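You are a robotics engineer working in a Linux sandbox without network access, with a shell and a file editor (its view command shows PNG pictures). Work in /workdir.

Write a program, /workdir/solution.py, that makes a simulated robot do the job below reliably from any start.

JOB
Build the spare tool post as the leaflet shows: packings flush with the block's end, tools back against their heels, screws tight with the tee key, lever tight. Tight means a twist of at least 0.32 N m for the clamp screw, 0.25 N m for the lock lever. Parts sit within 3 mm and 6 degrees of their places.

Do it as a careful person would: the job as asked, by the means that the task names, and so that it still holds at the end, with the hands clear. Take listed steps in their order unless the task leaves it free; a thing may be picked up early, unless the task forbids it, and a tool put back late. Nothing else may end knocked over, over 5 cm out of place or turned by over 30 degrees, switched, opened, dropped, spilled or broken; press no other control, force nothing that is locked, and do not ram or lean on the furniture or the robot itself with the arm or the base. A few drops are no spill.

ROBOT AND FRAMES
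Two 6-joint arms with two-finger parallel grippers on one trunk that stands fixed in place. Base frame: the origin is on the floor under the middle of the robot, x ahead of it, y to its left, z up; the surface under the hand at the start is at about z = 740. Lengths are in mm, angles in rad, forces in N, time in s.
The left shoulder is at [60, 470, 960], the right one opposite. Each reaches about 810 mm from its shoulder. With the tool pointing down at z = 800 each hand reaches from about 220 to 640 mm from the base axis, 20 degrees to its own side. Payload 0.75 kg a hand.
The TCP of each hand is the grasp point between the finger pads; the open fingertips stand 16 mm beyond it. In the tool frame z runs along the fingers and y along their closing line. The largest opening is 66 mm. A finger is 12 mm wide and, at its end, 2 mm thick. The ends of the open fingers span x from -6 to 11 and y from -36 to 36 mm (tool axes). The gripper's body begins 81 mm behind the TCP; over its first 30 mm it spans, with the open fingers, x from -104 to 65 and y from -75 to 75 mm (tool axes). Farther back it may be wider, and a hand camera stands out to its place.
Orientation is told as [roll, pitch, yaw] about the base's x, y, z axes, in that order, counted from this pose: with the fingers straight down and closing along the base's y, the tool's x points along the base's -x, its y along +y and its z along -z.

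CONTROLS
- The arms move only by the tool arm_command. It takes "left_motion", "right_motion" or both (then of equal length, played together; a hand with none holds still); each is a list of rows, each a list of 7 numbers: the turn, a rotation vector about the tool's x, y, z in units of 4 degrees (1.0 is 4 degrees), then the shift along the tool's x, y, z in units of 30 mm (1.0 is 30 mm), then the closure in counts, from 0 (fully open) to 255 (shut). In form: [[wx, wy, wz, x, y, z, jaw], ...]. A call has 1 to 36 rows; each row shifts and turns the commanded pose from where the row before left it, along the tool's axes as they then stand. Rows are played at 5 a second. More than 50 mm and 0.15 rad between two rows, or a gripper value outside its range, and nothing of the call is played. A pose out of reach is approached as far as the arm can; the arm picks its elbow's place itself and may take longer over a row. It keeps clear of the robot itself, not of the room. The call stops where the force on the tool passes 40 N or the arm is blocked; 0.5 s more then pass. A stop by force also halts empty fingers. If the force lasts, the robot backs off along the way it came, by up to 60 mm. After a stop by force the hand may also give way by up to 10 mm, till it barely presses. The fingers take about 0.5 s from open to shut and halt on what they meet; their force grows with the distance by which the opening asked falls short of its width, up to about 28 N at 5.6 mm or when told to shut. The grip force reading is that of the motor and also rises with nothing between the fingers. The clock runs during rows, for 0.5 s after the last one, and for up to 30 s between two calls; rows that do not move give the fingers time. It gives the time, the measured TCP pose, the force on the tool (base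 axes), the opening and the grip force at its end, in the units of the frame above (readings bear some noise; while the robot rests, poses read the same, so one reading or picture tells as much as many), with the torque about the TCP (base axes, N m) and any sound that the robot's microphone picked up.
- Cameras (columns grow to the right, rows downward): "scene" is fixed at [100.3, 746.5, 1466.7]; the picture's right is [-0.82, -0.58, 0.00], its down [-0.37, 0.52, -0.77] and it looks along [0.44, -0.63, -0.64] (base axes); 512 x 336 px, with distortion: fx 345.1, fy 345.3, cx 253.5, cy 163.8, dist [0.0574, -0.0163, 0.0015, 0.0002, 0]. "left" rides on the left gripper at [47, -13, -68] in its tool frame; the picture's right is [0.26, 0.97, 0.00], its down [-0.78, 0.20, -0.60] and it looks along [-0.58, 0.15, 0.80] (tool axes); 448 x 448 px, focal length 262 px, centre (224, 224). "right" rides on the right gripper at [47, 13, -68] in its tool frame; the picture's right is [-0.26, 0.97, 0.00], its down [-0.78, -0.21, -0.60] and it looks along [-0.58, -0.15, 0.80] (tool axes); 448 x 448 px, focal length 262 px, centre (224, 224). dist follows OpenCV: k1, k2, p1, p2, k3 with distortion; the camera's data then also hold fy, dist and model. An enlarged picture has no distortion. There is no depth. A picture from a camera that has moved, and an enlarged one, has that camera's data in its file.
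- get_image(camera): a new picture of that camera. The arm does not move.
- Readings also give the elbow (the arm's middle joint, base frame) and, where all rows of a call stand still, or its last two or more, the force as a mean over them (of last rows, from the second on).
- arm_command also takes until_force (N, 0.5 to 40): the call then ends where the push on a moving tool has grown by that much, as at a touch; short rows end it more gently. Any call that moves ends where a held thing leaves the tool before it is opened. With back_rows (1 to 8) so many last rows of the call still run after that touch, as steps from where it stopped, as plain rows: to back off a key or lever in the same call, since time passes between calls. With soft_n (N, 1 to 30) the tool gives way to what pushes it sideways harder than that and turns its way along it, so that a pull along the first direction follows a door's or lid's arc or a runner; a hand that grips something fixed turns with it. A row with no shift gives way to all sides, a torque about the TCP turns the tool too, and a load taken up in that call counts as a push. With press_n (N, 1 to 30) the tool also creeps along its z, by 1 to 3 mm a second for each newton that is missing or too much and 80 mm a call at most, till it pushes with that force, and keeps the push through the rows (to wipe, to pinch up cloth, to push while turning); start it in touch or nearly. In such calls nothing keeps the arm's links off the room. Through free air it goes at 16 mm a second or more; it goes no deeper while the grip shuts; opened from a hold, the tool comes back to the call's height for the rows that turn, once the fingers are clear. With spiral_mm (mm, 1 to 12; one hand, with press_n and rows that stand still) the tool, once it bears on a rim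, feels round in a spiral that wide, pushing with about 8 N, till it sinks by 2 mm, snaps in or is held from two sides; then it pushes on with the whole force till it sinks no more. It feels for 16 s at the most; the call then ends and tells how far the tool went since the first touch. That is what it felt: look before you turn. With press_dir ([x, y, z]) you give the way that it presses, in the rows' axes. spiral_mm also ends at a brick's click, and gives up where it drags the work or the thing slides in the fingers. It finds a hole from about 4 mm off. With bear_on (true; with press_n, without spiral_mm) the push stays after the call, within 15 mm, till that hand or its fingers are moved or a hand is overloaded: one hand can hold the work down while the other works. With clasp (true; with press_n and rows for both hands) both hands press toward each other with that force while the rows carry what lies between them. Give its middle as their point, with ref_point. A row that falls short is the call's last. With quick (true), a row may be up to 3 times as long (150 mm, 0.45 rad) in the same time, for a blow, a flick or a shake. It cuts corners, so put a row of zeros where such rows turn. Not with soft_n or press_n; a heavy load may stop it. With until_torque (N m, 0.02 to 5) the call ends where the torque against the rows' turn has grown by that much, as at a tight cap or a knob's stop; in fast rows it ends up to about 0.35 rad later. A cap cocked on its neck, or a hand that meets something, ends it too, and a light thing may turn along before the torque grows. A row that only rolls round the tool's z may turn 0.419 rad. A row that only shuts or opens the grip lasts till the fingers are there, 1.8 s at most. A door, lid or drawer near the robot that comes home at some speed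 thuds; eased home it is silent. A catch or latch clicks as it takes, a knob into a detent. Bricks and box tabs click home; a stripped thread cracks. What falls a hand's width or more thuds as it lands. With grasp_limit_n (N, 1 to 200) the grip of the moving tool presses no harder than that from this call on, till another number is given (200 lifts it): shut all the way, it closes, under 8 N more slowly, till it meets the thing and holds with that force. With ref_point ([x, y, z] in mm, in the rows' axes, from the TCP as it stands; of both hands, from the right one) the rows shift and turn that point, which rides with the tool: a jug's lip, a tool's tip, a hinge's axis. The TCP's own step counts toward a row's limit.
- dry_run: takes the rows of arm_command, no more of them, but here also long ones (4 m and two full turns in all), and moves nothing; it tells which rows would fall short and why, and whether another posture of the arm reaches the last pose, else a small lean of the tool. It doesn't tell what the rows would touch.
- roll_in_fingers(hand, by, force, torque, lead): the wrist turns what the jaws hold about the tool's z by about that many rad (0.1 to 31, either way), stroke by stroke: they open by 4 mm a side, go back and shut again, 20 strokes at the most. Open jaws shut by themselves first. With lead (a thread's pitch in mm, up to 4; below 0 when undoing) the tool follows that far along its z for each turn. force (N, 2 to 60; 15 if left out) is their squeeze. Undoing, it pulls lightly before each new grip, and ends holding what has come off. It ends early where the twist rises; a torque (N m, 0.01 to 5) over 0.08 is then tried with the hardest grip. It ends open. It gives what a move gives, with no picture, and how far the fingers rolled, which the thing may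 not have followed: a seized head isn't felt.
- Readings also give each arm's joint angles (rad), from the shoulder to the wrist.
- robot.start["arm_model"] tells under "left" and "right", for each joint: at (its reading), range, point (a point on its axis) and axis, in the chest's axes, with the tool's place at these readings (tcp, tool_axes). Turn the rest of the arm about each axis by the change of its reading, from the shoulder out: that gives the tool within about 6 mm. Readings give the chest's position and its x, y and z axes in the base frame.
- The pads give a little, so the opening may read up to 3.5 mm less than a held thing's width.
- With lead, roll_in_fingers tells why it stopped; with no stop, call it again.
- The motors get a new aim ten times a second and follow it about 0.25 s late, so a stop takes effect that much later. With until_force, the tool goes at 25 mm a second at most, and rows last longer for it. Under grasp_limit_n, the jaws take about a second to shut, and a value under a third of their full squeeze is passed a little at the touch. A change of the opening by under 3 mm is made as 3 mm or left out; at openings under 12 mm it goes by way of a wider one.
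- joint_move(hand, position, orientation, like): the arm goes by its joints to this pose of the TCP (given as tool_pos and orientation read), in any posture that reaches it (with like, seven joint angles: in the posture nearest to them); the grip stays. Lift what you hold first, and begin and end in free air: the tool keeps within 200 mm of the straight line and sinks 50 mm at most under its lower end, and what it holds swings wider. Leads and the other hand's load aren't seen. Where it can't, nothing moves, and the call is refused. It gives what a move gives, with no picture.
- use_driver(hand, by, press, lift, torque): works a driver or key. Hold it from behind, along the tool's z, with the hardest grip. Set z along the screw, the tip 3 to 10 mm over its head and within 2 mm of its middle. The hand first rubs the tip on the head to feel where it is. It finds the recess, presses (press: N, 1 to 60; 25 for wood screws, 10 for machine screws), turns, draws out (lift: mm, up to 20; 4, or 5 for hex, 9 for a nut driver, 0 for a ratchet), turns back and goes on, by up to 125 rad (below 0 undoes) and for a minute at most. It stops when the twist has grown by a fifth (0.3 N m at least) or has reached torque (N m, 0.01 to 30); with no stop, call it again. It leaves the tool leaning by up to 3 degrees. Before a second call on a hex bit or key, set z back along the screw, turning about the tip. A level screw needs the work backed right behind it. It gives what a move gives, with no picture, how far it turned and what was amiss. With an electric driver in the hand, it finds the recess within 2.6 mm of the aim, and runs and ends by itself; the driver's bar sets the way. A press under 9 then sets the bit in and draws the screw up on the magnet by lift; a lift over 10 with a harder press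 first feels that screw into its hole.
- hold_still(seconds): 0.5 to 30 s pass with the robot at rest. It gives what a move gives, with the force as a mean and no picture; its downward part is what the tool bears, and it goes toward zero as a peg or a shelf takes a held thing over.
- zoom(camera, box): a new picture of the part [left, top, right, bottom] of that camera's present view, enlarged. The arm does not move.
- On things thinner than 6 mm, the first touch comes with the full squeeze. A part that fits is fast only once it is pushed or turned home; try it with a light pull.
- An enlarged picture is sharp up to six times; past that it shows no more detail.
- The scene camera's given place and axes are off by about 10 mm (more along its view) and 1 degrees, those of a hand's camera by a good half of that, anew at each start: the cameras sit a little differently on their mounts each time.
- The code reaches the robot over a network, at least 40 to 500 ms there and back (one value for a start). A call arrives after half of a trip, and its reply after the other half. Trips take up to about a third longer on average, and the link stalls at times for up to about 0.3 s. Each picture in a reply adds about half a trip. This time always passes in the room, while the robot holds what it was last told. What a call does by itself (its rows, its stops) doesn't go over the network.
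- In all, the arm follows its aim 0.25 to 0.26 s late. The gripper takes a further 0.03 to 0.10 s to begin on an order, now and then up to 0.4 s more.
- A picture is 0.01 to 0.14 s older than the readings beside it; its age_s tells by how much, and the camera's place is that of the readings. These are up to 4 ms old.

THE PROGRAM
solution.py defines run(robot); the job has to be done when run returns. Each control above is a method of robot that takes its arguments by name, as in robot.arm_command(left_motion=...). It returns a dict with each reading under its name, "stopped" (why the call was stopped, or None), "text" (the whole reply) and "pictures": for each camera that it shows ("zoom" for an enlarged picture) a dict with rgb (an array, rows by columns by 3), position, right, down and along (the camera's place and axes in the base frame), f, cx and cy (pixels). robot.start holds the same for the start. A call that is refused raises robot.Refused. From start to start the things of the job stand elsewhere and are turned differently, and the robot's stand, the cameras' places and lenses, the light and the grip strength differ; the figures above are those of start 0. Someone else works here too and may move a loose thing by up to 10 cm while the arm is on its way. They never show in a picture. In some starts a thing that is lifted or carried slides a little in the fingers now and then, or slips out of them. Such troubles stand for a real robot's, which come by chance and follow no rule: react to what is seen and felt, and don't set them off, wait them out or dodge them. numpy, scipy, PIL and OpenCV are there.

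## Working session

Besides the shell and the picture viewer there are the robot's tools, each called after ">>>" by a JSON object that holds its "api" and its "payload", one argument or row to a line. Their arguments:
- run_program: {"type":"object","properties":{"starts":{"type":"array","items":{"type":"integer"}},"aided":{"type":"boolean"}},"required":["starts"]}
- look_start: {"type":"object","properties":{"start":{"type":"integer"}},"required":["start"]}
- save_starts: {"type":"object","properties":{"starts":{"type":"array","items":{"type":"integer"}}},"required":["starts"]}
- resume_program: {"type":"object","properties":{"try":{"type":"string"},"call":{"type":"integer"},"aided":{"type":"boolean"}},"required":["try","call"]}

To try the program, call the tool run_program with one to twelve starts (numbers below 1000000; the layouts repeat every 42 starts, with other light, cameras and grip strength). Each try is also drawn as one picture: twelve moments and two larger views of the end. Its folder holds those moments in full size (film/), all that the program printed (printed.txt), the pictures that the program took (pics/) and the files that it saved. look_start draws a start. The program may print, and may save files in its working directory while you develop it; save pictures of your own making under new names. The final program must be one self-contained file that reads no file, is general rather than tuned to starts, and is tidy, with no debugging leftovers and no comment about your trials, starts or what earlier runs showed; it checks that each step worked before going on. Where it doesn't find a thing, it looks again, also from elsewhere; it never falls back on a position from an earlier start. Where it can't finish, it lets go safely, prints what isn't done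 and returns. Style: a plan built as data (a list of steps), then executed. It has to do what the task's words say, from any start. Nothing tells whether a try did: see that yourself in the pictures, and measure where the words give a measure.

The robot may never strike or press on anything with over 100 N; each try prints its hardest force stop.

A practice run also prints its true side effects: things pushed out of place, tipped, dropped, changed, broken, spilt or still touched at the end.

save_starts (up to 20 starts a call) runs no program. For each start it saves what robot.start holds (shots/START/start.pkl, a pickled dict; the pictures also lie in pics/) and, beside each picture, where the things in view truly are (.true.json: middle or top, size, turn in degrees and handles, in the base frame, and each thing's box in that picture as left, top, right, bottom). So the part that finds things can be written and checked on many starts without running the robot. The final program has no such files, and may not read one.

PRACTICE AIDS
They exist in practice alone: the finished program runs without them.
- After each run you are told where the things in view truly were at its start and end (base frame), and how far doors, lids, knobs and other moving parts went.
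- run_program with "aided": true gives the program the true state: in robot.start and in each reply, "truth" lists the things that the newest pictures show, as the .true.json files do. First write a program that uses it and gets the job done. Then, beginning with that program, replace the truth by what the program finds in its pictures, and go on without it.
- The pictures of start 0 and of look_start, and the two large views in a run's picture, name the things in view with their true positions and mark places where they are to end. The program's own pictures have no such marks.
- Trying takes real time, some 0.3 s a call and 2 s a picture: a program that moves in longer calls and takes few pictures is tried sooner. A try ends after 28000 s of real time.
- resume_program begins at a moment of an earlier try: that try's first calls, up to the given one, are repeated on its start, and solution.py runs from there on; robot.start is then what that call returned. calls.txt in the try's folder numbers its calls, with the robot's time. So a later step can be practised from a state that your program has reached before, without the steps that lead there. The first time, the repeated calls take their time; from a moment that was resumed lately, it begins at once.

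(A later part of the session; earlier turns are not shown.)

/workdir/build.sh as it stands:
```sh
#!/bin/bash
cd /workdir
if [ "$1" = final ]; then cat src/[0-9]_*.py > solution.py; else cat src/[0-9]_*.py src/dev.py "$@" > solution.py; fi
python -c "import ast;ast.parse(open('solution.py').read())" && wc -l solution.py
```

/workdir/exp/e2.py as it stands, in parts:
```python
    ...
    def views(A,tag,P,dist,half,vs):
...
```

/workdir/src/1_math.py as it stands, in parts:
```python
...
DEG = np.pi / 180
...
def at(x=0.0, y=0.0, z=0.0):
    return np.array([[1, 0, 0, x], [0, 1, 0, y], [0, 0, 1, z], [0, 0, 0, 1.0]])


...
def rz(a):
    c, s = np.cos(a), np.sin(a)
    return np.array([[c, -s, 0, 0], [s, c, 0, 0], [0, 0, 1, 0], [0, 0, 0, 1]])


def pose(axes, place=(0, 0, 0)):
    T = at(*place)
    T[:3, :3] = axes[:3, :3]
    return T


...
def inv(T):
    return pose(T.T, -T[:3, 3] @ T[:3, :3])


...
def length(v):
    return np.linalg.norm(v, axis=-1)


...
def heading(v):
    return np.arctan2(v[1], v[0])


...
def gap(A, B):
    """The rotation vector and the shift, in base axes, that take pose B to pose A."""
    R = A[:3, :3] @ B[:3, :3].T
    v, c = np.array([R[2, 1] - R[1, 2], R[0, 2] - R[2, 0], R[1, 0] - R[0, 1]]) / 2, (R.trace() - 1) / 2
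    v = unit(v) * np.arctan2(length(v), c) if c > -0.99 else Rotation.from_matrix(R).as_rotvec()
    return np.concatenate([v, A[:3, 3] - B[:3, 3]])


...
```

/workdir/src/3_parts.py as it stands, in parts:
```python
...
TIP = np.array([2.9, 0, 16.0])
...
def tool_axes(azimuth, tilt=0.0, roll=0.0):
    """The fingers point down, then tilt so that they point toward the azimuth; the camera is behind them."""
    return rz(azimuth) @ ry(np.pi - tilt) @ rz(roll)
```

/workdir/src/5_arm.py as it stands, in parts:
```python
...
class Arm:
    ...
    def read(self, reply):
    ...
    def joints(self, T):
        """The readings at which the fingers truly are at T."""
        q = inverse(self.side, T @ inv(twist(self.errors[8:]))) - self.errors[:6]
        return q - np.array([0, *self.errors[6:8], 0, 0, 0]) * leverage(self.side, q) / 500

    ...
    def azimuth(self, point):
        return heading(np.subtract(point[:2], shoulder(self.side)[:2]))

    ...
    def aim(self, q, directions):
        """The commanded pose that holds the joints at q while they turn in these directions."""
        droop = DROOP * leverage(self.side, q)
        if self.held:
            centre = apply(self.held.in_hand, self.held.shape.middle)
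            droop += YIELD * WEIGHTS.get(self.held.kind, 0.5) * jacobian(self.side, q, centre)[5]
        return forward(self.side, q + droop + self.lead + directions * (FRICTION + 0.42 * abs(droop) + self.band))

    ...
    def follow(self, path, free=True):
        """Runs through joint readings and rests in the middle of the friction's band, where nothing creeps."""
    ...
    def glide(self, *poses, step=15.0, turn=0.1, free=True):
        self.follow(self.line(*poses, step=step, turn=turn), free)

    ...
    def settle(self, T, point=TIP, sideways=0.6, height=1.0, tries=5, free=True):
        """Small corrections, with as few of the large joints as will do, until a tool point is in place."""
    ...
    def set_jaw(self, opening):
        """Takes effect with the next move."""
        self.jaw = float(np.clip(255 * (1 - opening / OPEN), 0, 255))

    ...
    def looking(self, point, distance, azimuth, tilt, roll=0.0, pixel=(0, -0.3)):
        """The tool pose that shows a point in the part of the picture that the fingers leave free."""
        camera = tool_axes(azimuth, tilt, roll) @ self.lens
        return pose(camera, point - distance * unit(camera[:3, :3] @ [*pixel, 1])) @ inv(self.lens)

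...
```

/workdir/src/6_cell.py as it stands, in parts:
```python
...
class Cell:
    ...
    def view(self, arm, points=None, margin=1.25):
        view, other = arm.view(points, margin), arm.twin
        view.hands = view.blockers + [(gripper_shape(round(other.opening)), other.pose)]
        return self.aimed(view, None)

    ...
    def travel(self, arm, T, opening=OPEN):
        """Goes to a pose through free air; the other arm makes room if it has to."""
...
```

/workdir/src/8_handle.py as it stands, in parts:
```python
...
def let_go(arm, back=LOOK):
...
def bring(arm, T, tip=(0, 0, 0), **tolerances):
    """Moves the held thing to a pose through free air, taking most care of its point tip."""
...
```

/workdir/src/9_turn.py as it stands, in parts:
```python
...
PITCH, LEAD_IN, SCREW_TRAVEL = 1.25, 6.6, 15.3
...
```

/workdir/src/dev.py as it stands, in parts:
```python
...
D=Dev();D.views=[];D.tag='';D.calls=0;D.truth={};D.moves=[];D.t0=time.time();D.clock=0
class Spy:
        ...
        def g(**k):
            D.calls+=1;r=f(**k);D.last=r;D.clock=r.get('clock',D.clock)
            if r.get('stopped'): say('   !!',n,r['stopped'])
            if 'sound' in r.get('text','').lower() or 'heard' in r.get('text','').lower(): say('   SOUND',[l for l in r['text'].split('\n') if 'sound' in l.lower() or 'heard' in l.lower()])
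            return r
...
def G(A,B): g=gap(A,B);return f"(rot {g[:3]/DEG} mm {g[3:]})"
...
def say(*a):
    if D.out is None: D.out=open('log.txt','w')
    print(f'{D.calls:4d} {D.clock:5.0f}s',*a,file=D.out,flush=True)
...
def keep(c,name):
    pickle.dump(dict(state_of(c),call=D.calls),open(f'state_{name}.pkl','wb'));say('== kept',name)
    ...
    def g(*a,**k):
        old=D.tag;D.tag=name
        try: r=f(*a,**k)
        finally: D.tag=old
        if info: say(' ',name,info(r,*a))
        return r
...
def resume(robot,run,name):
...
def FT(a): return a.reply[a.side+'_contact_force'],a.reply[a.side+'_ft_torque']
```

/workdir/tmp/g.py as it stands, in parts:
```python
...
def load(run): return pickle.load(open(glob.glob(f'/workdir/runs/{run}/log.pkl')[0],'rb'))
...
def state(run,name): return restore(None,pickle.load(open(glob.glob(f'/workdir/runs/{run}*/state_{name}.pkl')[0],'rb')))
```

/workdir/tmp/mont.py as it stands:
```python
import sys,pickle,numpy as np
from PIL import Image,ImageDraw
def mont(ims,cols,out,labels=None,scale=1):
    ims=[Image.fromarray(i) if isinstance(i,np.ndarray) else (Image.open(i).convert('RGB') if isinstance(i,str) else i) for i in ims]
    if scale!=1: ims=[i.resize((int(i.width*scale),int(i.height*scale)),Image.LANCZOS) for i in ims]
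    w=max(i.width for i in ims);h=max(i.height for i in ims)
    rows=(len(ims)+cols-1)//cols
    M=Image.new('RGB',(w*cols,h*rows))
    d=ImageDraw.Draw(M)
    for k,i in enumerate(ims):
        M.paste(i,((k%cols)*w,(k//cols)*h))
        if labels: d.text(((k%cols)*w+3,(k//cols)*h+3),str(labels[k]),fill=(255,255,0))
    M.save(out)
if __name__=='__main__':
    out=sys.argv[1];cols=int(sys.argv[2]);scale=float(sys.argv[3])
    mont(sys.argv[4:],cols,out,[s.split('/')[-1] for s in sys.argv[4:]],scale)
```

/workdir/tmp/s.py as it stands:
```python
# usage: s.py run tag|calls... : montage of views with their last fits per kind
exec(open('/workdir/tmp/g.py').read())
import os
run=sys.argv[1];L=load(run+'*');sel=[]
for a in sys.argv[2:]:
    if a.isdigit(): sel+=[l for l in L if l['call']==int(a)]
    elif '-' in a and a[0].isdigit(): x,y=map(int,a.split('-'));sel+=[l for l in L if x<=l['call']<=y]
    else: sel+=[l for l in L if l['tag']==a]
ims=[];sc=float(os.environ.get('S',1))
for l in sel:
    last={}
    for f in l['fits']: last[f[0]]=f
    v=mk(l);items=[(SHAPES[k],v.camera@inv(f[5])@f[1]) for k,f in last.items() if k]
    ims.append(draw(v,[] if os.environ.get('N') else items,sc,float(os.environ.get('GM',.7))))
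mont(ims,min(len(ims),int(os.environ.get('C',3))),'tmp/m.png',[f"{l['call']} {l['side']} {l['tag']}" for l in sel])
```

View /workdir/tmp/m.png

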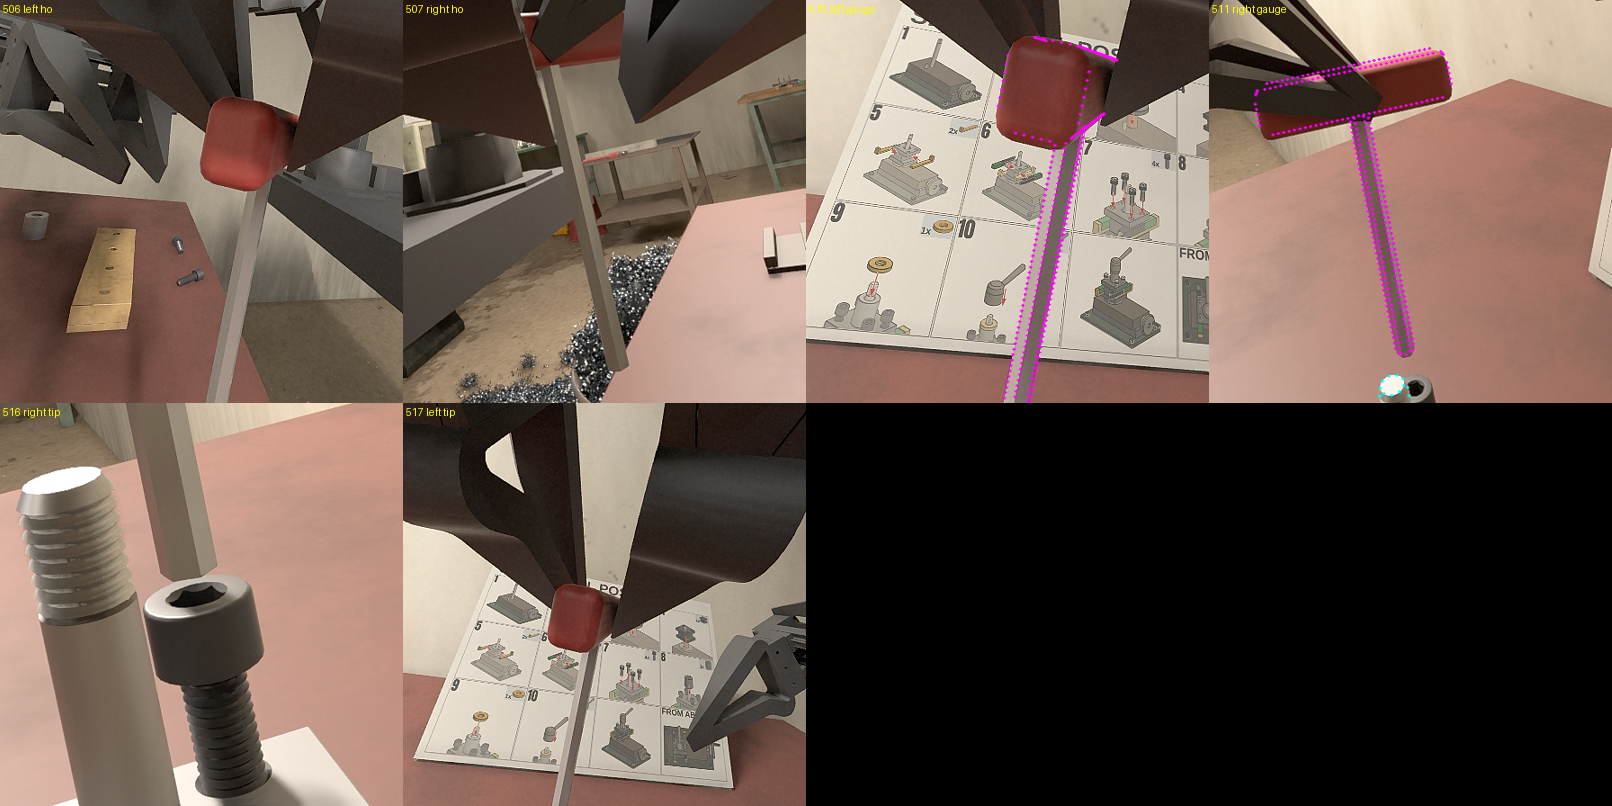

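```bash
cd /workdir && cat > exp/x14.py <<'EOF'
def ktr():
    T=[t for t in D.views[-1]['truth'] if 'key' in t['name'] and 'block' not in t['name'] or ('screw' in t['name'] and t['centre'][2]>800) or 'slotted' in t['name']]
    return [(t['name'][-6:],t['centre'],t['yaw'],t['tilt']) for t in T]
def experiment(robot):
    c=resume(robot,'044_start0','key')
    L,R=c.arms;T=c.T;tip=T[:3,3];key=L.held
    U=R.looking(tip,170,R.azimuth(tip)+40*DEG,50*DEG)
    c.travel(R,U);D.tag='tip'
    def look(n):
        c.view(R,tip+20*np.r_[np.eye(3),-np.eye(3)],1.0);say(n,G(L.pose@key.in_hand,T),ktr(),FT(L),L.opening)
    look('hover')
    L.glide(at(z=-3)@T@inv(key.in_hand),step=1.5,free=False);look('down3')
    down=L.command[:3,:3].T@-Z
    r=robot.arm_command(left_motion=[[0]*6+[255]]*3,press_n=6,spiral_mm=3,press_dir=down.tolist());L.read(r);R.read(r);say(r['text'][:600])
    look('spiral')
    L.command=L.aim(L.q,0)
    keep(c,'sp')
EOF
./build.sh exp/x14.py
```

```text
1857 solution.py
```

>>> {"api": "resume_program", "payload": {
  "try": "044_start0",
  "call": 514,
  "aided": true
}}

```text
start 0: the program ran to its end; ended at 1205 s after 6 calls; force stops 0; side effects: tp key is still touched; picture: runs/045_start0/film.png
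truly, at the start (base frame, mm): bronze pivot sleeve middle [442.0, 23.0, 764.0], turned 88.0 degrees; seating ring middle [723.0, 318.0, 744.0], turned 32.0 degrees; slotted tool block middle [529.0, 233.0, 761.0], turned 90.0 degrees; heeled packing middle [431.0, 447.0, 748.0], turned -113.0 degrees; green lathe tool middle [679.0, 426.0, 746.0], turned -100.0 degrees; heeled packing middle [402.0, 303.0, 748.0], turned 177.0 degrees; green lathe tool middle [540.0, 388.0, 746.0], turned -107.0 degrees; tall post collar middle [542.0, -382.0, 754.0], turned 34.0 degrees; brass thrust washer middle [659.0, -107.0, 762.0], turned -126.0 degrees; clamp screw middle [412.0, -49.0, 745.0], turned -64.0 degrees; clamp screw middle [546.0, -171.0, 745.0], turned -115.0 degrees; clamp screw middle [367.0, -268.0, 745.0], turned 87.0 degrees; clamp screw middle [370.0, -354.0, 745.0], turned 96.0 degrees; lock lever middle [650.0, -264.0, 751.0], turned -16.0 degrees; screw block middle [450.0, -280.0, 751.0], turned -90.0 degrees; washer peg middle [659.0, -107.0, 752.0], turned -126.0 degrees
truly, at the end (base frame, mm): bronze pivot sleeve middle [560.0, 30.0, 818.0], turned 119.0 degrees; seating ring middle [560.0, 30.0, 798.0], turned -90.0 degrees; slotted tool block middle [560.0, 30.0, 823.0], turned 89.0 degrees; heeled packing middle [574.0, 9.0, 820.0], turned 90.0 degrees; green lathe tool middle [558.0, 8.0, 823.0], turned 91.0 degrees; heeled packing middle [548.0, 51.0, 820.0], turned -90.0 degrees; green lathe tool middle [564.0, 51.0, 823.0], turned -89.0 degrees; tall post collar middle [542.0, -382.0, 754.0], turned 34.0 degrees; brass thrust washer middle [659.0, -107.0, 762.0], turned -126.0 degrees; clamp screw middle [412.0, -49.0, 745.0], turned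 -64.0 degrees; clamp screw middle [575.0, 50.0, 852.0], turned 73.0 degrees; clamp screw middle [367.0, -268.0, 745.0], turned 87.0 degrees; clamp screw middle [370.0, -354.0, 745.0], turned 96.0 degrees; lock lever middle [650.0, -264.0, 751.0], turned -16.0 degrees; red tee key middle [576.0, 49.0, 915.0], turned 161.0 degrees; washer peg middle [659.0, -107.0, 752.0], turned -126.0 degrees
```

```bash
cd /workdir && ./L 045; N=1 python tmp/s.py 045 tip
```

```text
/workdir/runs/045_start0
 516 1182s hover (rot [-0.01 0.09 -0.17] mm [-0.34 0.14 4.25]) [(' block', [560.0, 30.0, 823.0], 90.0, 0), (' screw', [575.0, 51.0, 852.0], 74.0, 0), ('ee key', [574.0, 51.0, 923.0], 161.0, 0)] ([3.7, -3.8, 0.5], [0.07, 0.09, 0.08
 518 1186s down3 (rot [-0.08 0.07 0.14] mm [ 0.03 -0.15 -2.13]) [(' block', [560.0, 30.0, 823.0], 90.0, 0), (' screw', [575.0, 51.0, 852.0], 74.0, 0), ('ee key', [575.0, 51.0, 916.0], 161.0, 0)] ([1.6, -0.7, -1.5], [-0.11, -0.11, 
 519 1204s clock: 1204.3
left_tool_pos: [570.5, 49.7, 965.1]
left_orientation: [-0.1, -0.969, -0.227]
left_contact_force: [-3.9, 6.3, 7.1]
left_mean force: [0.6, 0.5, 7.65]
left_ft_torque: [0.07, -0.02, -0.16]
left_opening: 12.9
left_grasp_force: 27.9
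left_joint angles: [0.798, 0.621, 0.0, 1.258, -0.857, 0.496, 1.127]
left_elbow: [215.7, 309.9, 1169.0]
right_tool_pos: [575.5, -34.0, 925.3]
right_orientation: [0.031, -0.918, 1.435]
right_contact_force: [-0.8, 0.3, -0.5]
right_mean force: [-1.26, -0.67, -0.14]
right_ft_torque: [-0.03, -0.01, -0.01]
right_opening: 65.5
right_grasp_force: 0.1
right_joint ang
 520 1204s spiral (rot [-1.24 -2.34 0.51] mm [ 7.61 -4.2 -6.18]) [(' block', [560.0, 30.0, 823.0], 89.0, 0), (' screw', [575.0, 50.0, 852.0], 73.0, 0), ('ee key', [576.0, 49.0, 915.0], 161.0, 2)] ([-3.9, 6.3, 7.1], [0.07, -0.02, -
 520 1204s == kept sp
 520 1204s real 101 cpu 2
```

View /workdir/tmp/m.png

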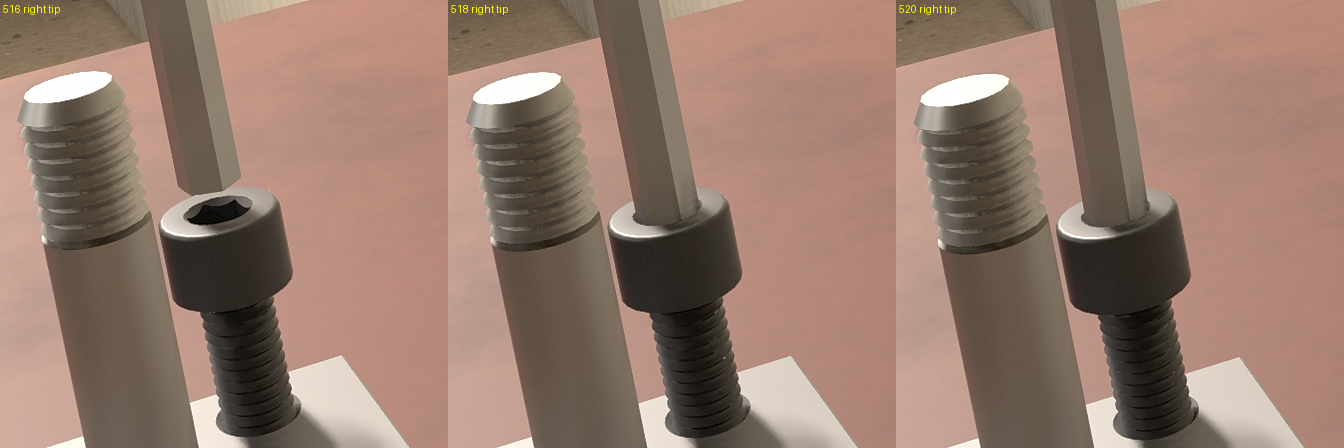

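```bash
cd /workdir && cat >> src/dev.py <<'EOF'
def ktr(near=None):
    T=[t for t in D.views[-1]['truth'] or [] if 'tee key' in t['name'] or ('clamp' in t['name'] and t['centre'][2]>800 and (near is None or length(np.subtract(t['centre'][:2],near[:2]))<8)) or 'slotted' in t['name']]
    return ' '.join(f"{t['name'][-5:]}{[int(v) for v in t['centre']]}y{t['yaw']:.0f}t{t['tilt']}" for t in T)
EOF
cat > exp/x14.py <<'EOF'
def experiment(robot):
    c=resume(robot,'044_start0','key')
    L,R=c.arms;T=c.T;tip=T[:3,3];key=L.held
    U=R.looking(tip,170,R.azimuth(tip)+40*DEG,50*DEG)
    c.travel(R,U);D.tag='tip'
    def look(n,r=20):
        c.view(R,tip+r*np.r_[np.eye(3),-np.eye(3)],1.0);say(n,G(L.pose@key.in_hand,T),ktr(),FT(L)[0])
    for dx,dy,a in [(1,0,0),(0,1,0),(-1,0,0),(0,-1,0),(1.6,0,0),(0,1.6,0),(-1.6,0,0),(0,-1.6,0),(2.2,0,0),(0,-2.2,0),(0,0,5),(0,0,-5),(0,0,10),(0,0,-10),(0,0,0)]:
        V=at(dx,dy)@T@rz(a*DEG)
        bring(L,at(z=3)@V,sideways=.3);h=gap(L.pose@key.in_hand,T)[3:]
        L.glide(at(z=-7)@V@inv(key.in_hand),step=1.5,free=False);look(f'{dx} {dy} {a} {h}')
        if (dx,dy,a)!=(0,0,0): L.glide(at(z=4)@V@inv(key.in_hand),step=3,free=False)
    keep(c,'in')
    let_go(L);c.view(R);say(ktr())
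    keep(c,'stands')
EOF
./build.sh exp/x14.py
```

```text
1858 solution.py
```

>>> {"api": "resume_program", "payload": {
  "try": "044_start0",
  "call": 514,
  "aided": true
}}

```text
start 0: the program ran to its end; ended at 1405 s after 118 calls; force stops 0; side effects: none; picture: runs/046_start0/film.png
truly, at the start (base frame, mm): bronze pivot sleeve middle [442.0, 23.0, 764.0], turned 88.0 degrees; seating ring middle [723.0, 318.0, 744.0], turned 32.0 degrees; slotted tool block middle [529.0, 233.0, 761.0], turned 90.0 degrees; heeled packing middle [431.0, 447.0, 748.0], turned -113.0 degrees; green lathe tool middle [679.0, 426.0, 746.0], turned -100.0 degrees; heeled packing middle [402.0, 303.0, 748.0], turned 177.0 degrees; green lathe tool middle [540.0, 388.0, 746.0], turned -107.0 degrees; tall post collar middle [542.0, -382.0, 754.0], turned 34.0 degrees; brass thrust washer middle [659.0, -107.0, 762.0], turned -126.0 degrees; clamp screw middle [412.0, -49.0, 745.0], turned -64.0 degrees; clamp screw middle [546.0, -171.0, 745.0], turned -115.0 degrees; clamp screw middle [367.0, -268.0, 745.0], turned 87.0 degrees; clamp screw middle [370.0, -354.0, 745.0], turned 96.0 degrees; lock lever middle [650.0, -264.0, 751.0], turned -16.0 degrees; screw block middle [450.0, -280.0, 751.0], turned -90.0 degrees; washer peg middle [659.0, -107.0, 752.0], turned -126.0 degrees
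truly, at the end (base frame, mm): bronze pivot sleeve middle [560.0, 30.0, 818.0], turned 119.0 degrees; slotted tool block middle [560.0, 31.0, 823.0], turned 93.0 degrees; heeled packing middle [575.0, 11.0, 820.0], turned 94.0 degrees; green lathe tool middle [559.0, 9.0, 823.0], turned 94.0 degrees; heeled packing middle [546.0, 51.0, 820.0], turned -86.0 degrees; green lathe tool middle [562.0, 52.0, 823.0], turned -86.0 degrees; tall post collar middle [542.0, -382.0, 754.0], turned 34.0 degrees; brass thrust washer middle [659.0, -107.0, 762.0], turned -126.0 degrees; clamp screw middle [412.0, -49.0, 745.0], turned -64.0 degrees; clamp screw middle [573.0, 52.0, 852.0], turned 76.0 degrees; lock lever middle [650.0, -264.0, 751.0], turned -16.0 degrees; washer peg middle [659.0, -107.0, 752.0], turned -126.0 degrees; red tee key middle [714.0, -34.0, 793.0], turned 32.0 degrees; tool post leaflet middle [871.0, -12.0, 873.0], turned -92.0 degrees; screw block middle [450.0, -280.0, 751.0], turned -90.0 degrees; packing rest middle [450.0, 360.0, 747.0], turned -90.0 degrees
```

```bash
cd /workdir && ./L 046; N=1 S=0.6 C=6 python tmp/s.py 046 tip
```

```text
/workdir/runs/046_start0
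 522 1195s 1 0 0 [-0.36 -0.86 2.45] (rot [-0.25 -0.5 -0.13] mm [ 2.33 -1.28 -3.91]) block[560, 30, 823]y90t0 screw[575, 51, 852]y74t0 e key[575, 50, 915]y160t1 [1.2, -0.3, 1.6]
 530 1210s 0 1 0 [0.31 1.47 2.98] (rot [-0.62 -0.42 0.17] mm [ 1.6 -0.58 -0.41]) block[560, 30, 823]y90t0 screw[574, 51, 852]y75t0 e key[575, 51, 918]y161t1 [4.8, -5.2, 1.7]
 538 1226s -1 0 0 [-0.22 0.26 3.9 ] (rot [-0.13 -0.32 -0.25] mm [ 0.98 -0.18 -3.75]) block[560, 30, 823]y91t0 screw[574, 51, 852]y75t0 e key[575, 51, 915]y160t1 [2.3, -2.4, -0.4]
 546 1241s 0 -1 0 [ 0.28 -0.86 3.4 ] (rot [-0.4 -0.74 -0.3 ] mm [ 2.4 -2.45 1.05]) block[560, 31, 823]y93t0 screw[573, 52, 852]y77t0 e key[576, 49, 920]y160t0 [3.9, -4.7, 3.8]
 554 1256s 1.6 0 0 [1.69 0.11 3.61] (rot [-0.69 -0.61 -0.03] mm [ 3.47 -1.62 1.38]) block[560, 31, 823]y93t0 screw[573, 52, 852]y77t0 e key[577, 51, 920]y161t0 [2.4, -1.5, 0.7]
 562 1271s 0 1.6 0 [-0.7 0.46 2.76] (rot [-0.29 -0.23 -0.26] mm [-0.13 0.98 -3.62]) block[560, 31, 823]y93t0 screw[573, 52, 852]y77t0 e key[574, 52, 915]y160t1 [-1.9, 1.9, -0.4]
 570 1286s -1.6 0 0 [-1.28 0.24 3.23] (rot [-0.3 -0.8 -0.23] mm [ 0.55 -1.74 0.89]) block[560, 31, 823]y93t0 screw[573, 53, 852]y77t0 e key[574, 50, 920]y160t0 [0.9, -0.4, 2.8]
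 578 1302s 0 -1.6 0 [ 0.72 -0.97 4.18] (rot [-0.69 -0.75 0.28] mm [ 2.06 -2.71 1.69]) block[560, 31, 823]y93t0 screw[573, 53, 852]y77t0 e key[576, 49, 920]y161t1 [2.8, -1.9, 1.1]
 586 1316s 2.2 0 0 [3.08 0.49 3.16] (rot [-0.43 -0.79 -0.32] mm [ 4.22 -1.78 1.03]) block[560, 31, 823]y93t0 screw[573, 53, 852]y77t0 e key[578, 50, 920]y160t0 [-0.2, -0.6, 1.6]
 594 1332s 0 -2.2 0 [-0.08 -2.92 3.12] (rot [-0.23 -0.88 -0.65] mm [ 2.92 -4.38 0.94]) block[560, 31, 823]y93t0 screw[573, 52, 852]y77t0 e key[576, 47, 920]y160t0 [0.2, 2.5, 1.7]
 602 1346s 0 0 5 [0.6 2.09 1.3 ] (rot [ 0.03 -0.91 4.42] mm [ 3.59 -1.09 0.82]) block[560, 31, 823]y93t0 screw[573, 53, 852]y77t0 e key[576, 50, 920]y165t1 [2.8, -3.1, 4.3]
 611 1364s 0 0 -5 [ 0.25 -0.56 3.17] (rot [-0.18 -1.01 -5.4 ] mm [ 3.38 -2.2 0.61]) block[560, 31, 823]y93t0 screw[573, 52, 852]y77t0 e key[576, 49, 920]y155t1 [5.4, -7.0, 4.4]
 616 1374s 0 0 10 [0.14 0.03 2.88] (rot [ 0.12 -0.34 9.66] mm [ 1.6 0.61 -4.02]) block[560, 31, 823]y93t0 screw[573, 52, 852]y77t0 e key[574, 52, 915]y170t2 [-2.7, 3.9, -0.2]
 625 1392s 0 0 -10 [0.34 0.28 3.4 ] (rot [ -0.09 -0.7 -10.23] mm [ 2.26 -0.69 -0.63]) block[560, 31, 823]y93t0 screw[573, 52, 852]y76t0 e key[574, 51, 918]y150t2 [-1.7, 1.8, 0.8]
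 629 1399s 0 0 0 [-0.1 -0.28 2.73] (rot [-0.69 -0.46 -0.15] mm [ 1.46 -2.88 1.02]) block[560, 31, 823]y93t0 screw[573, 52, 852]y76t0 e key[574, 50, 920]y160t2 [4.5, -3.6, -0.2]
 629 1399s == kept in
 631 1404s SOUND ['heard: thud']
 632 1404s block[560, 31, 823]y93t0 screw[573, 52, 852]y76t0 e key[714, -34, 793]y32t180
 632 1404s == kept stands
 632 1404s real 203 cpu 3
```

View /workdir/tmp/m.png

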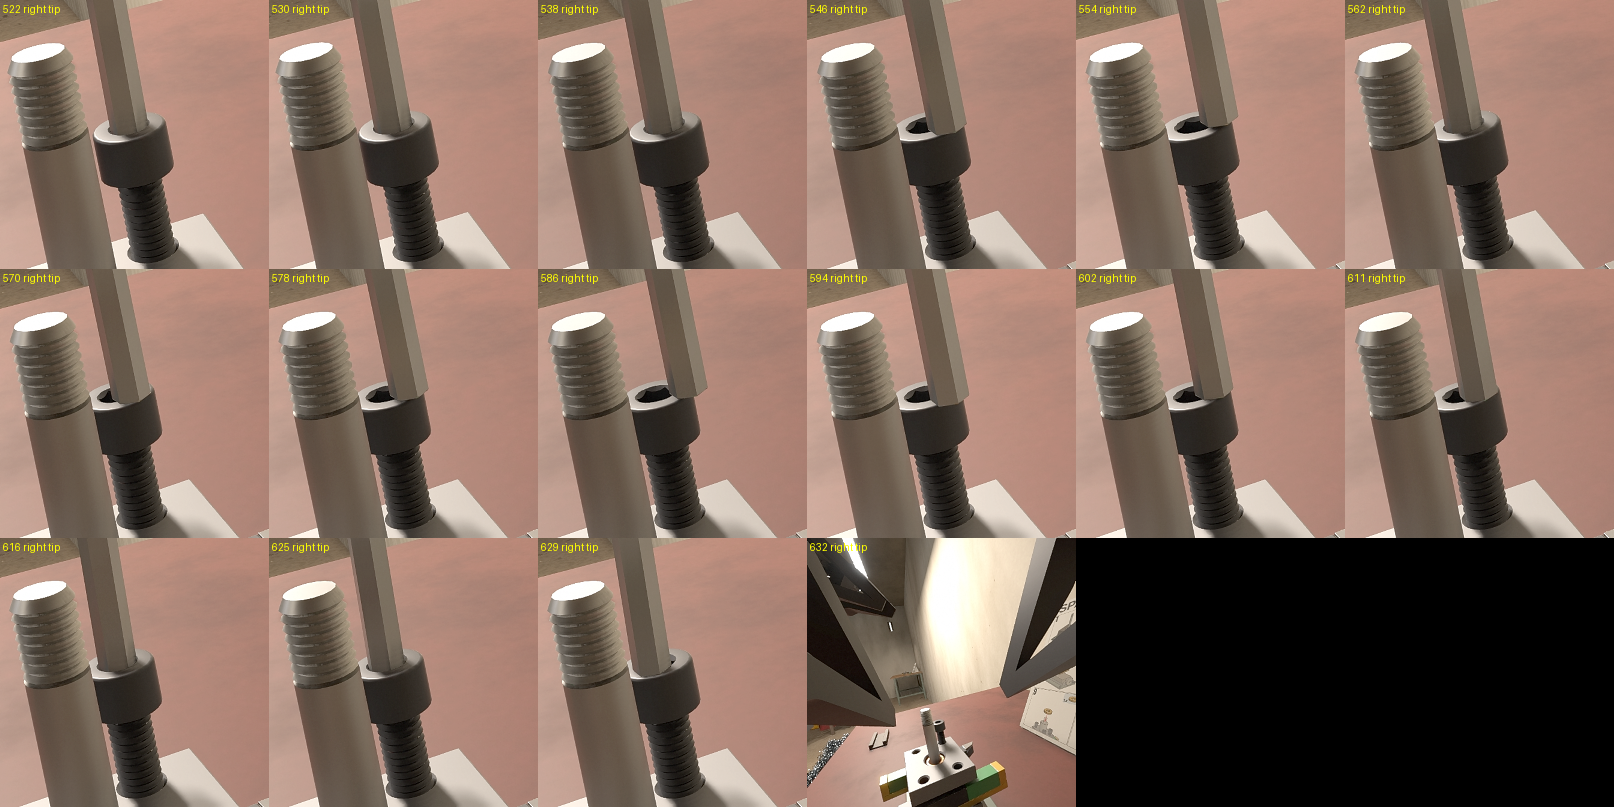

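```bash
cd /workdir && cat > exp/x14.py <<'EOF'
def experiment(robot):
    c=resume(robot,'044_start0','key')
    L,R=c.arms;T=c.T;tip=T[:3,3];key=L.held
    U=R.looking(tip+45*Z,230,R.azimuth(tip)+40*DEG,55*DEG)
    c.travel(R,U);D.tag='tip'
    def look(n,r=70):
        c.view(R,tip+45*Z+r*np.r_[np.eye(3),-np.eye(3)],1.0);say(n,ktr(),FT(L)[0])
    L.glide(at(z=-6)@T@inv(key.in_hand),step=1.5,free=False);look('in')
    keep(c,'in')
    let_go(L,30);look('let go')
    keep(c,'stands')
    bar=heading(T[:3,0]);az=L.azimuth(tip)
    def at_(a,z): return at(*tip+[26*np.cos(a),26*np.sin(a),z])@tool_axes(az,48*DEG)@at(*-TIP)
    a0=bar+np.pi/2;a0=a0 if np.cos(a0-az)<0 else a0+np.pi
    h=106-4.7-9
    L.set_jaw(0)
    L.glide(at_(a0,h+25),at_(a0,h));L.settle(at_(a0,h));look('ready')
    done=0
    for n in (90,90,90,90,90,180,360,360):
        A=np.arange(done+15,done+n+1,15)*DEG;done+=n
        L.follow([L.joints(at_(a0-a,h-max(0,a-1.2)*PITCH/2/np.pi)) for a in A],free=False);look(done)
    keep(c,'cranked')
EOF
./build.sh exp/x14.py
```

```text
1865 solution.py
```

>>> {"api": "resume_program", "payload": {
  "try": "044_start0",
  "call": 514,
  "aided": true
}}

```text
start 0: the program ran to its end; ended at 1237 s after 28 calls; force stops 0; side effects: none; picture: runs/047_start0/film.png
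truly, at the start (base frame, mm): bronze pivot sleeve middle [442.0, 23.0, 764.0], turned 88.0 degrees; seating ring middle [723.0, 318.0, 744.0], turned 32.0 degrees; slotted tool block middle [529.0, 233.0, 761.0], turned 90.0 degrees; heeled packing middle [431.0, 447.0, 748.0], turned -113.0 degrees; green lathe tool middle [679.0, 426.0, 746.0], turned -100.0 degrees; heeled packing middle [402.0, 303.0, 748.0], turned 177.0 degrees; green lathe tool middle [540.0, 388.0, 746.0], turned -107.0 degrees; tall post collar middle [542.0, -382.0, 754.0], turned 34.0 degrees; brass thrust washer middle [659.0, -107.0, 762.0], turned -126.0 degrees; clamp screw middle [412.0, -49.0, 745.0], turned -64.0 degrees; clamp screw middle [546.0, -171.0, 745.0], turned -115.0 degrees; clamp screw middle [367.0, -268.0, 745.0], turned 87.0 degrees; clamp screw middle [370.0, -354.0, 745.0], turned 96.0 degrees; lock lever middle [650.0, -264.0, 751.0], turned -16.0 degrees; screw block middle [450.0, -280.0, 751.0], turned -90.0 degrees; washer peg middle [659.0, -107.0, 752.0], turned -126.0 degrees
truly, at the end (base frame, mm): bronze pivot sleeve middle [560.0, 30.0, 818.0], turned 114.0 degrees; slotted tool block middle [560.0, 30.0, 823.0], turned 88.0 degrees; heeled packing middle [573.0, 9.0, 820.0], turned 89.0 degrees; green lathe tool middle [557.0, 9.0, 823.0], turned 89.0 degrees; heeled packing middle [547.0, 51.0, 820.0], turned -91.0 degrees; green lathe tool middle [564.0, 51.0, 823.0], turned -91.0 degrees; brass thrust washer middle [659.0, -107.0, 762.0], turned -126.0 degrees; clamp screw middle [412.0, -49.0, 745.0], turned -64.0 degrees; clamp screw middle [575.0, 51.0, 851.0], turned -147.0 degrees; lock lever middle [650.0, -264.0, 751.0], turned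 -16.0 degrees; red tee key middle [581.0, 53.0, 914.0], turned -57.0 degrees; washer peg middle [659.0, -107.0, 752.0], turned -126.0 degrees; tool post leaflet middle [870.0, -11.0, 873.0], turned -92.0 degrees; packing rest middle [450.0, 360.0, 747.0], turned -90.0 degrees
```

```bash
cd /workdir && ./L 047; N=1 S=0.8 C=4 python tmp/s.py 047 tip
```

```text
/workdir/runs/047_start0
 517 1185s in block[561, 30, 823]y89t0 screw[575, 51, 852]y74t0 e key[575, 50, 915]y161t0 [1.9, -2.0, 1.1]
 517 1185s == kept in
 520 1190s let go block[560, 30, 823]y89t0 screw[575, 51, 852]y74t0 e key[575, 51, 915]y161t0 [2.5, -2.7, -0.6]
 520 1190s == kept stands
 526 1201s ready block[560, 30, 823]y89t0 screw[575, 51, 852]y74t0 e key[569, 46, 915]y164t8 [2.6, -2.5, 0.4]
 528 1204s 90 block[560, 30, 823]y89t0 screw[575, 51, 852]y74t0 e key[569, 46, 915]y164t8 [6.2, -5.3, 0.9]
 530 1208s 180 block[560, 30, 824]y91t3 screw[572, 51, 854]y52t3 e key[560, 47, 916]y141t14 [11.3, -3.0, 1.6]
 532 1211s 270 block[560, 31, 823]y92t0 screw[574, 52, 852]y77t0 e key[568, 46, 915]y167t9 [1.5, -0.4, -1.6]
 534 1214s 360 block[560, 31, 823]y92t0 screw[574, 52, 852]y77t0 e key[568, 46, 915]y167t9 [-1.6, 0.9, -1.2]
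 536 1218s 450 block[560, 31, 823]y92t0 screw[574, 52, 852]y77t0 e key[568, 46, 915]y167t10 [-4.8, 4.2, -1.6]
 538 1222s 630 block[560, 31, 823]y92t1 screw[573, 52, 852]y43t1 e key[562, 49, 915]y132t13 [0.5, -0.8, 3.4]
 540 1229s 990 block[560, 30, 824]y91t2 screw[573, 52, 852]y-56t2 e key[563, 64, 914]y34t16 [4.2, -3.2, 2.0]
 542 1236s 1350 block[560, 30, 823]y88t0 screw[575, 51, 851]y-147t0 e key[581, 53, 914]y-57t8 [1.3, -1.1, -1.1]
 542 1236s == kept cranked
 542 1236s real 63 cpu 2
```

View /workdir/tmp/m.png

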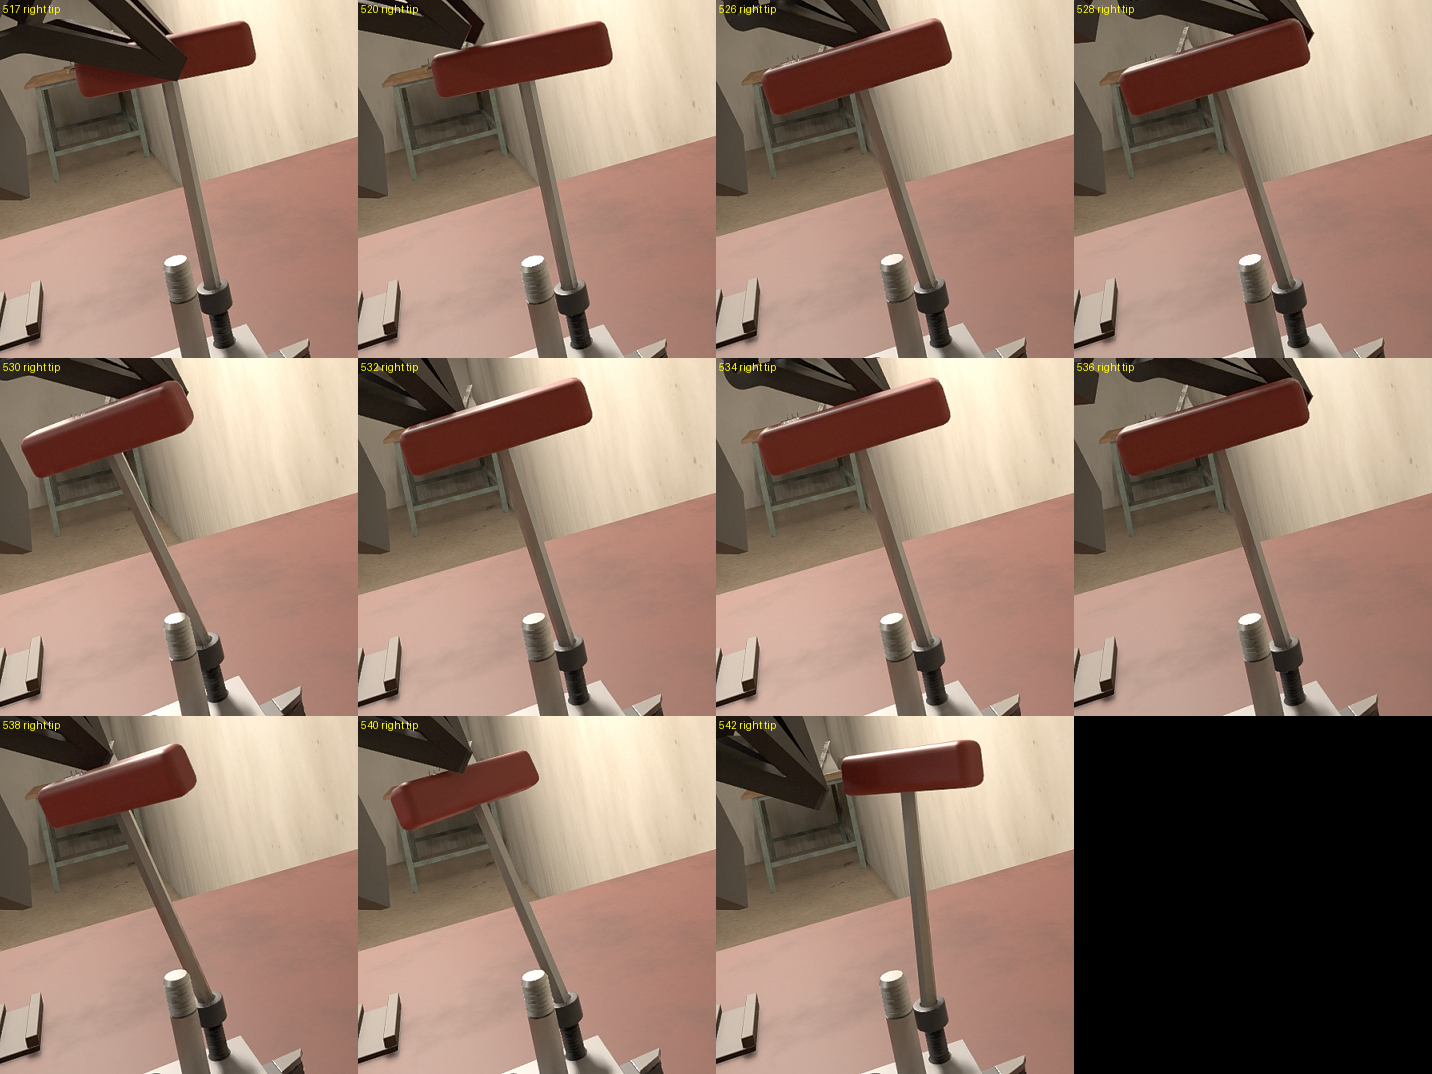

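```bash
cd /workdir && cat > tmp/reach.py <<'EOF'
exec(open('/workdir/tmp/g.py').read())
import json
c=state('047','stands')
studs=[]
for k in range(20):
    for t in json.load(open(glob.glob(f'/workdir/shots/{k}/pics/*scene*.true.json')[0])) if 0 else []: pass
print(glob.glob('/workdir/shots/0/pics/*'))
print(open(glob.glob('/workdir/shots/0/pics/*scene*.true.json')[0]).read()[:600])
EOF
python tmp/reach.py; ls tmp/*.py; cat tmp/pl.py | head -30
```

```text
['/workdir/shots/0/pics/000_scene.png', '/workdir/shots/0/pics/000_left.json', '/workdir/shots/0/pics/000_left.png', '/workdir/shots/0/pics/000_scene.json', '/workdir/shots/0/pics/000_scene.true.json', '/workdir/shots/0/pics/000_right.true.json', '/workdir/shots/0/pics/000_right.png', '/workdir/shots/0/pics/000_left.true.json', '/workdir/shots/0/pics/000_right.json']
{"time_s": 0.0, "things": [{"name": "bronze pivot sleeve", "centre": [442.0, 23.0, 764.0], "size": [18.0, 18.0, 48.0], "yaw": 88.0, "tilt": 0, "foot_top_z": [740.0, 788.0], "box": [305, 177, 312, 193]}, {"name": "seating ring", "centre": [723.0, 318.0, 744.0], "size": [54.0, 54.0, 8.0], "yaw": 32.0, "tilt": 0, "foot_top_z": [740.0, 748.0], "box": [161, 202, 181, 217]}, {"name": "slotted tool block", "centre": [529.0, 233.0, 761.0], "size": [56.0, 52.0, 42.0], "yaw": 90.0, "tilt": 0, "foot_top_z": [740.0, 782.0], "box": [228, 201, 257, 232]}, {"name": "heeled packing", "centre": [431.0, 447.0, 
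tmp/ba1.py
tmp/body.py
tmp/cal.py
tmp/col.py
tmp/det.py
tmp/det2.py
tmp/f_arm.py
tmp/f_fing.py
tmp/f_fing2.py
tmp/f_fr.py
tmp/f_link.py
tmp/f_parts.py
tmp/f_slide.py
tmp/g.py
tmp/geo.py
tmp/h.py
tmp/key.py
tmp/kin.py
tmp/mont.py
tmp/mv.py
tmp/pl.py
tmp/reach.py
tmp/s.py
tmp/sl.py
tmp/sock.py
tmp/st.py
tmp/t.py
tmp/tt.py
tmp/v1.py
tmp/v2.py
tmp/v3.py
tmp/v4.py
exec(open('/workdir/tmp/g.py').read())
exec(open('/workdir/src/dev.py').read().split('def restore')[1].join(['def restore','']).split('def run')[0].replace("D.calls=s['call'];",""))
import time
def cell_of(n):
    s=pickle.load(open(f'/workdir/runs/017_start{n}/state_survey.pkl','rb'))
    for t in s['things']: t['mounted']=t.pop('fitted')
    c=restore(None,s);c.things+=[Thing(k,T) for k,T in pickle.load(open(f'/workdir/tmp/found{n}.pkl','rb'))]
    c.table=c.slide.pose[:3,3]+np.array([(x,y,-53.6) for x in range(-200,300,12) for y in range(-590,550,12)]);return c
if __name__=='__main__' and len(sys.argv)>1:
  for k in PINCHES: t=time.time();print(k,len(grasps(k)[0]),round(time.time()-t,1),end='; ')
  for n in map(int,sys.argv[1:]):
    c=cell_of(n);S=c.slide.pose;B=S@at(z=8);print('\nstart',n,P(S))
    up=lambda *z:[(0,0,h) for h in z]
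    L=[('sleeve',S,up(101)),('ring',S,up(104,52)),('block',B,up(96,44)),('packing',B@at(-13,21.3,9.7),[(0,20,4)]),('packing',B@at(-15,0,0)@rz(np.pi)@at(-13,21.3,9.7),[(0,-20,4)]),('tool',B@at(3,21.3,14.7),[(3,20,2)]),('tool',B@rz(np.pi)@at(3,21.3,14.7),[(-3,-20,2)])]+[('screw',B@at(*h)@at(z=-3),up(8)) for h in SCREW_HOLES]+[('collar',S@at(z=50),up(51)),('washer',S@at(z=78),up(23)),('lever',S@at(z=90),up(12))]
    for kind,T,way in L:
        th=next(t for t in c.all(kind) if not t.mounted);line=[];t=time.time()
        for hop in range(4):
            g=Stance(c,th,T,way,turns(24) if kind=='lever' else None)
            try: arm,i,p,end=plan_transfer(c,th,[g])
            except Trouble as e: line.append('FAIL');break
            a=c.arms.index(arm);U=end.choice(a,i)@grasps(kind)[0][i];V=p@grasps(kind)[0][i]
            line.append(f"{arm.side[0]} t{180-lean(V)/DEG:.0f}>{180-lean(U)/DEG:.0f} az{heading(U[:3,2])/DEG:.0f} c{end.costs[a,:,i].min():.1f}"+('' if end is g else f' via {end.choice(a,i)[:2,3].round()}'));th.pose=end.choice(a,i)
            if end is g: break
        th.pose=T;th.mounted=True
        if kind=='packing' and T[1,3]<S[1,3]: th.pose=at(15,0,0)@T
        if kind=='screw': th.pose=at(z=-12)@T
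        print(f'  {kind} {time.time()-t:.1f}s',' | '.join(line),flush=True)
```

```bash
cd /workdir && cat > tmp/reach.py <<'EOF'
exec(open('/workdir/tmp/g.py').read())
import json
c=state('047','stands')
for a in c.arms: a.errors[:]=0
studs={}
for k in range(20):
    names=set()
    for f in glob.glob(f'/workdir/shots/{k}/pics/*.true.json'):
        for t in json.load(open(f))['things']:
            if 'slide' in t['name'] or 'stud' in t['name']: studs[k]=(t['name'],t['centre'],t['yaw'])
            if 'tee key' in t['name']: studs[k,'key']=t['centre']
print(studs)
EOF
python tmp/reach.py | head -c 3000; ls shots; ls runs | head -80 | tr '\n' ' '
```

```text
{(10, 'key'): [537.0, -321.0, 799.0], (12, 'key'): [532.0, -332.0, 799.0]}
0
1
10
11
12
13
14
15
16
17
18
19
2
3
4
5
6
7
8
9
002_start0 003_start0 004_start0 005_start0 006_start0 007_start0 008_start0 009_start0 010_start0 011_start0 011_start1 011_start2 011_start3 012_start0 012_start1 012_start2 013_start0 013_start1 013_start2 013_start3 014_start0 015_start1 016_start1 017_start0 017_start1 017_start10 017_start11 017_start2 017_start3 017_start4 017_start5 017_start6 017_start7 017_start8 017_start9 018_start0 019_start0 020_start0 021_start0 022_start0 023_start0 024_start0 025_start0 026_start0 027_start0 028_start0 029_start0 030_start0 031_start0 032_start0 033_start0 034_start0 035_start0 036_start0 037_start0 038_start0 039_start0 040_start0 041_start0 042_start0 043_start0 044_start0 045_start0 046_start0 047_start0 
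```

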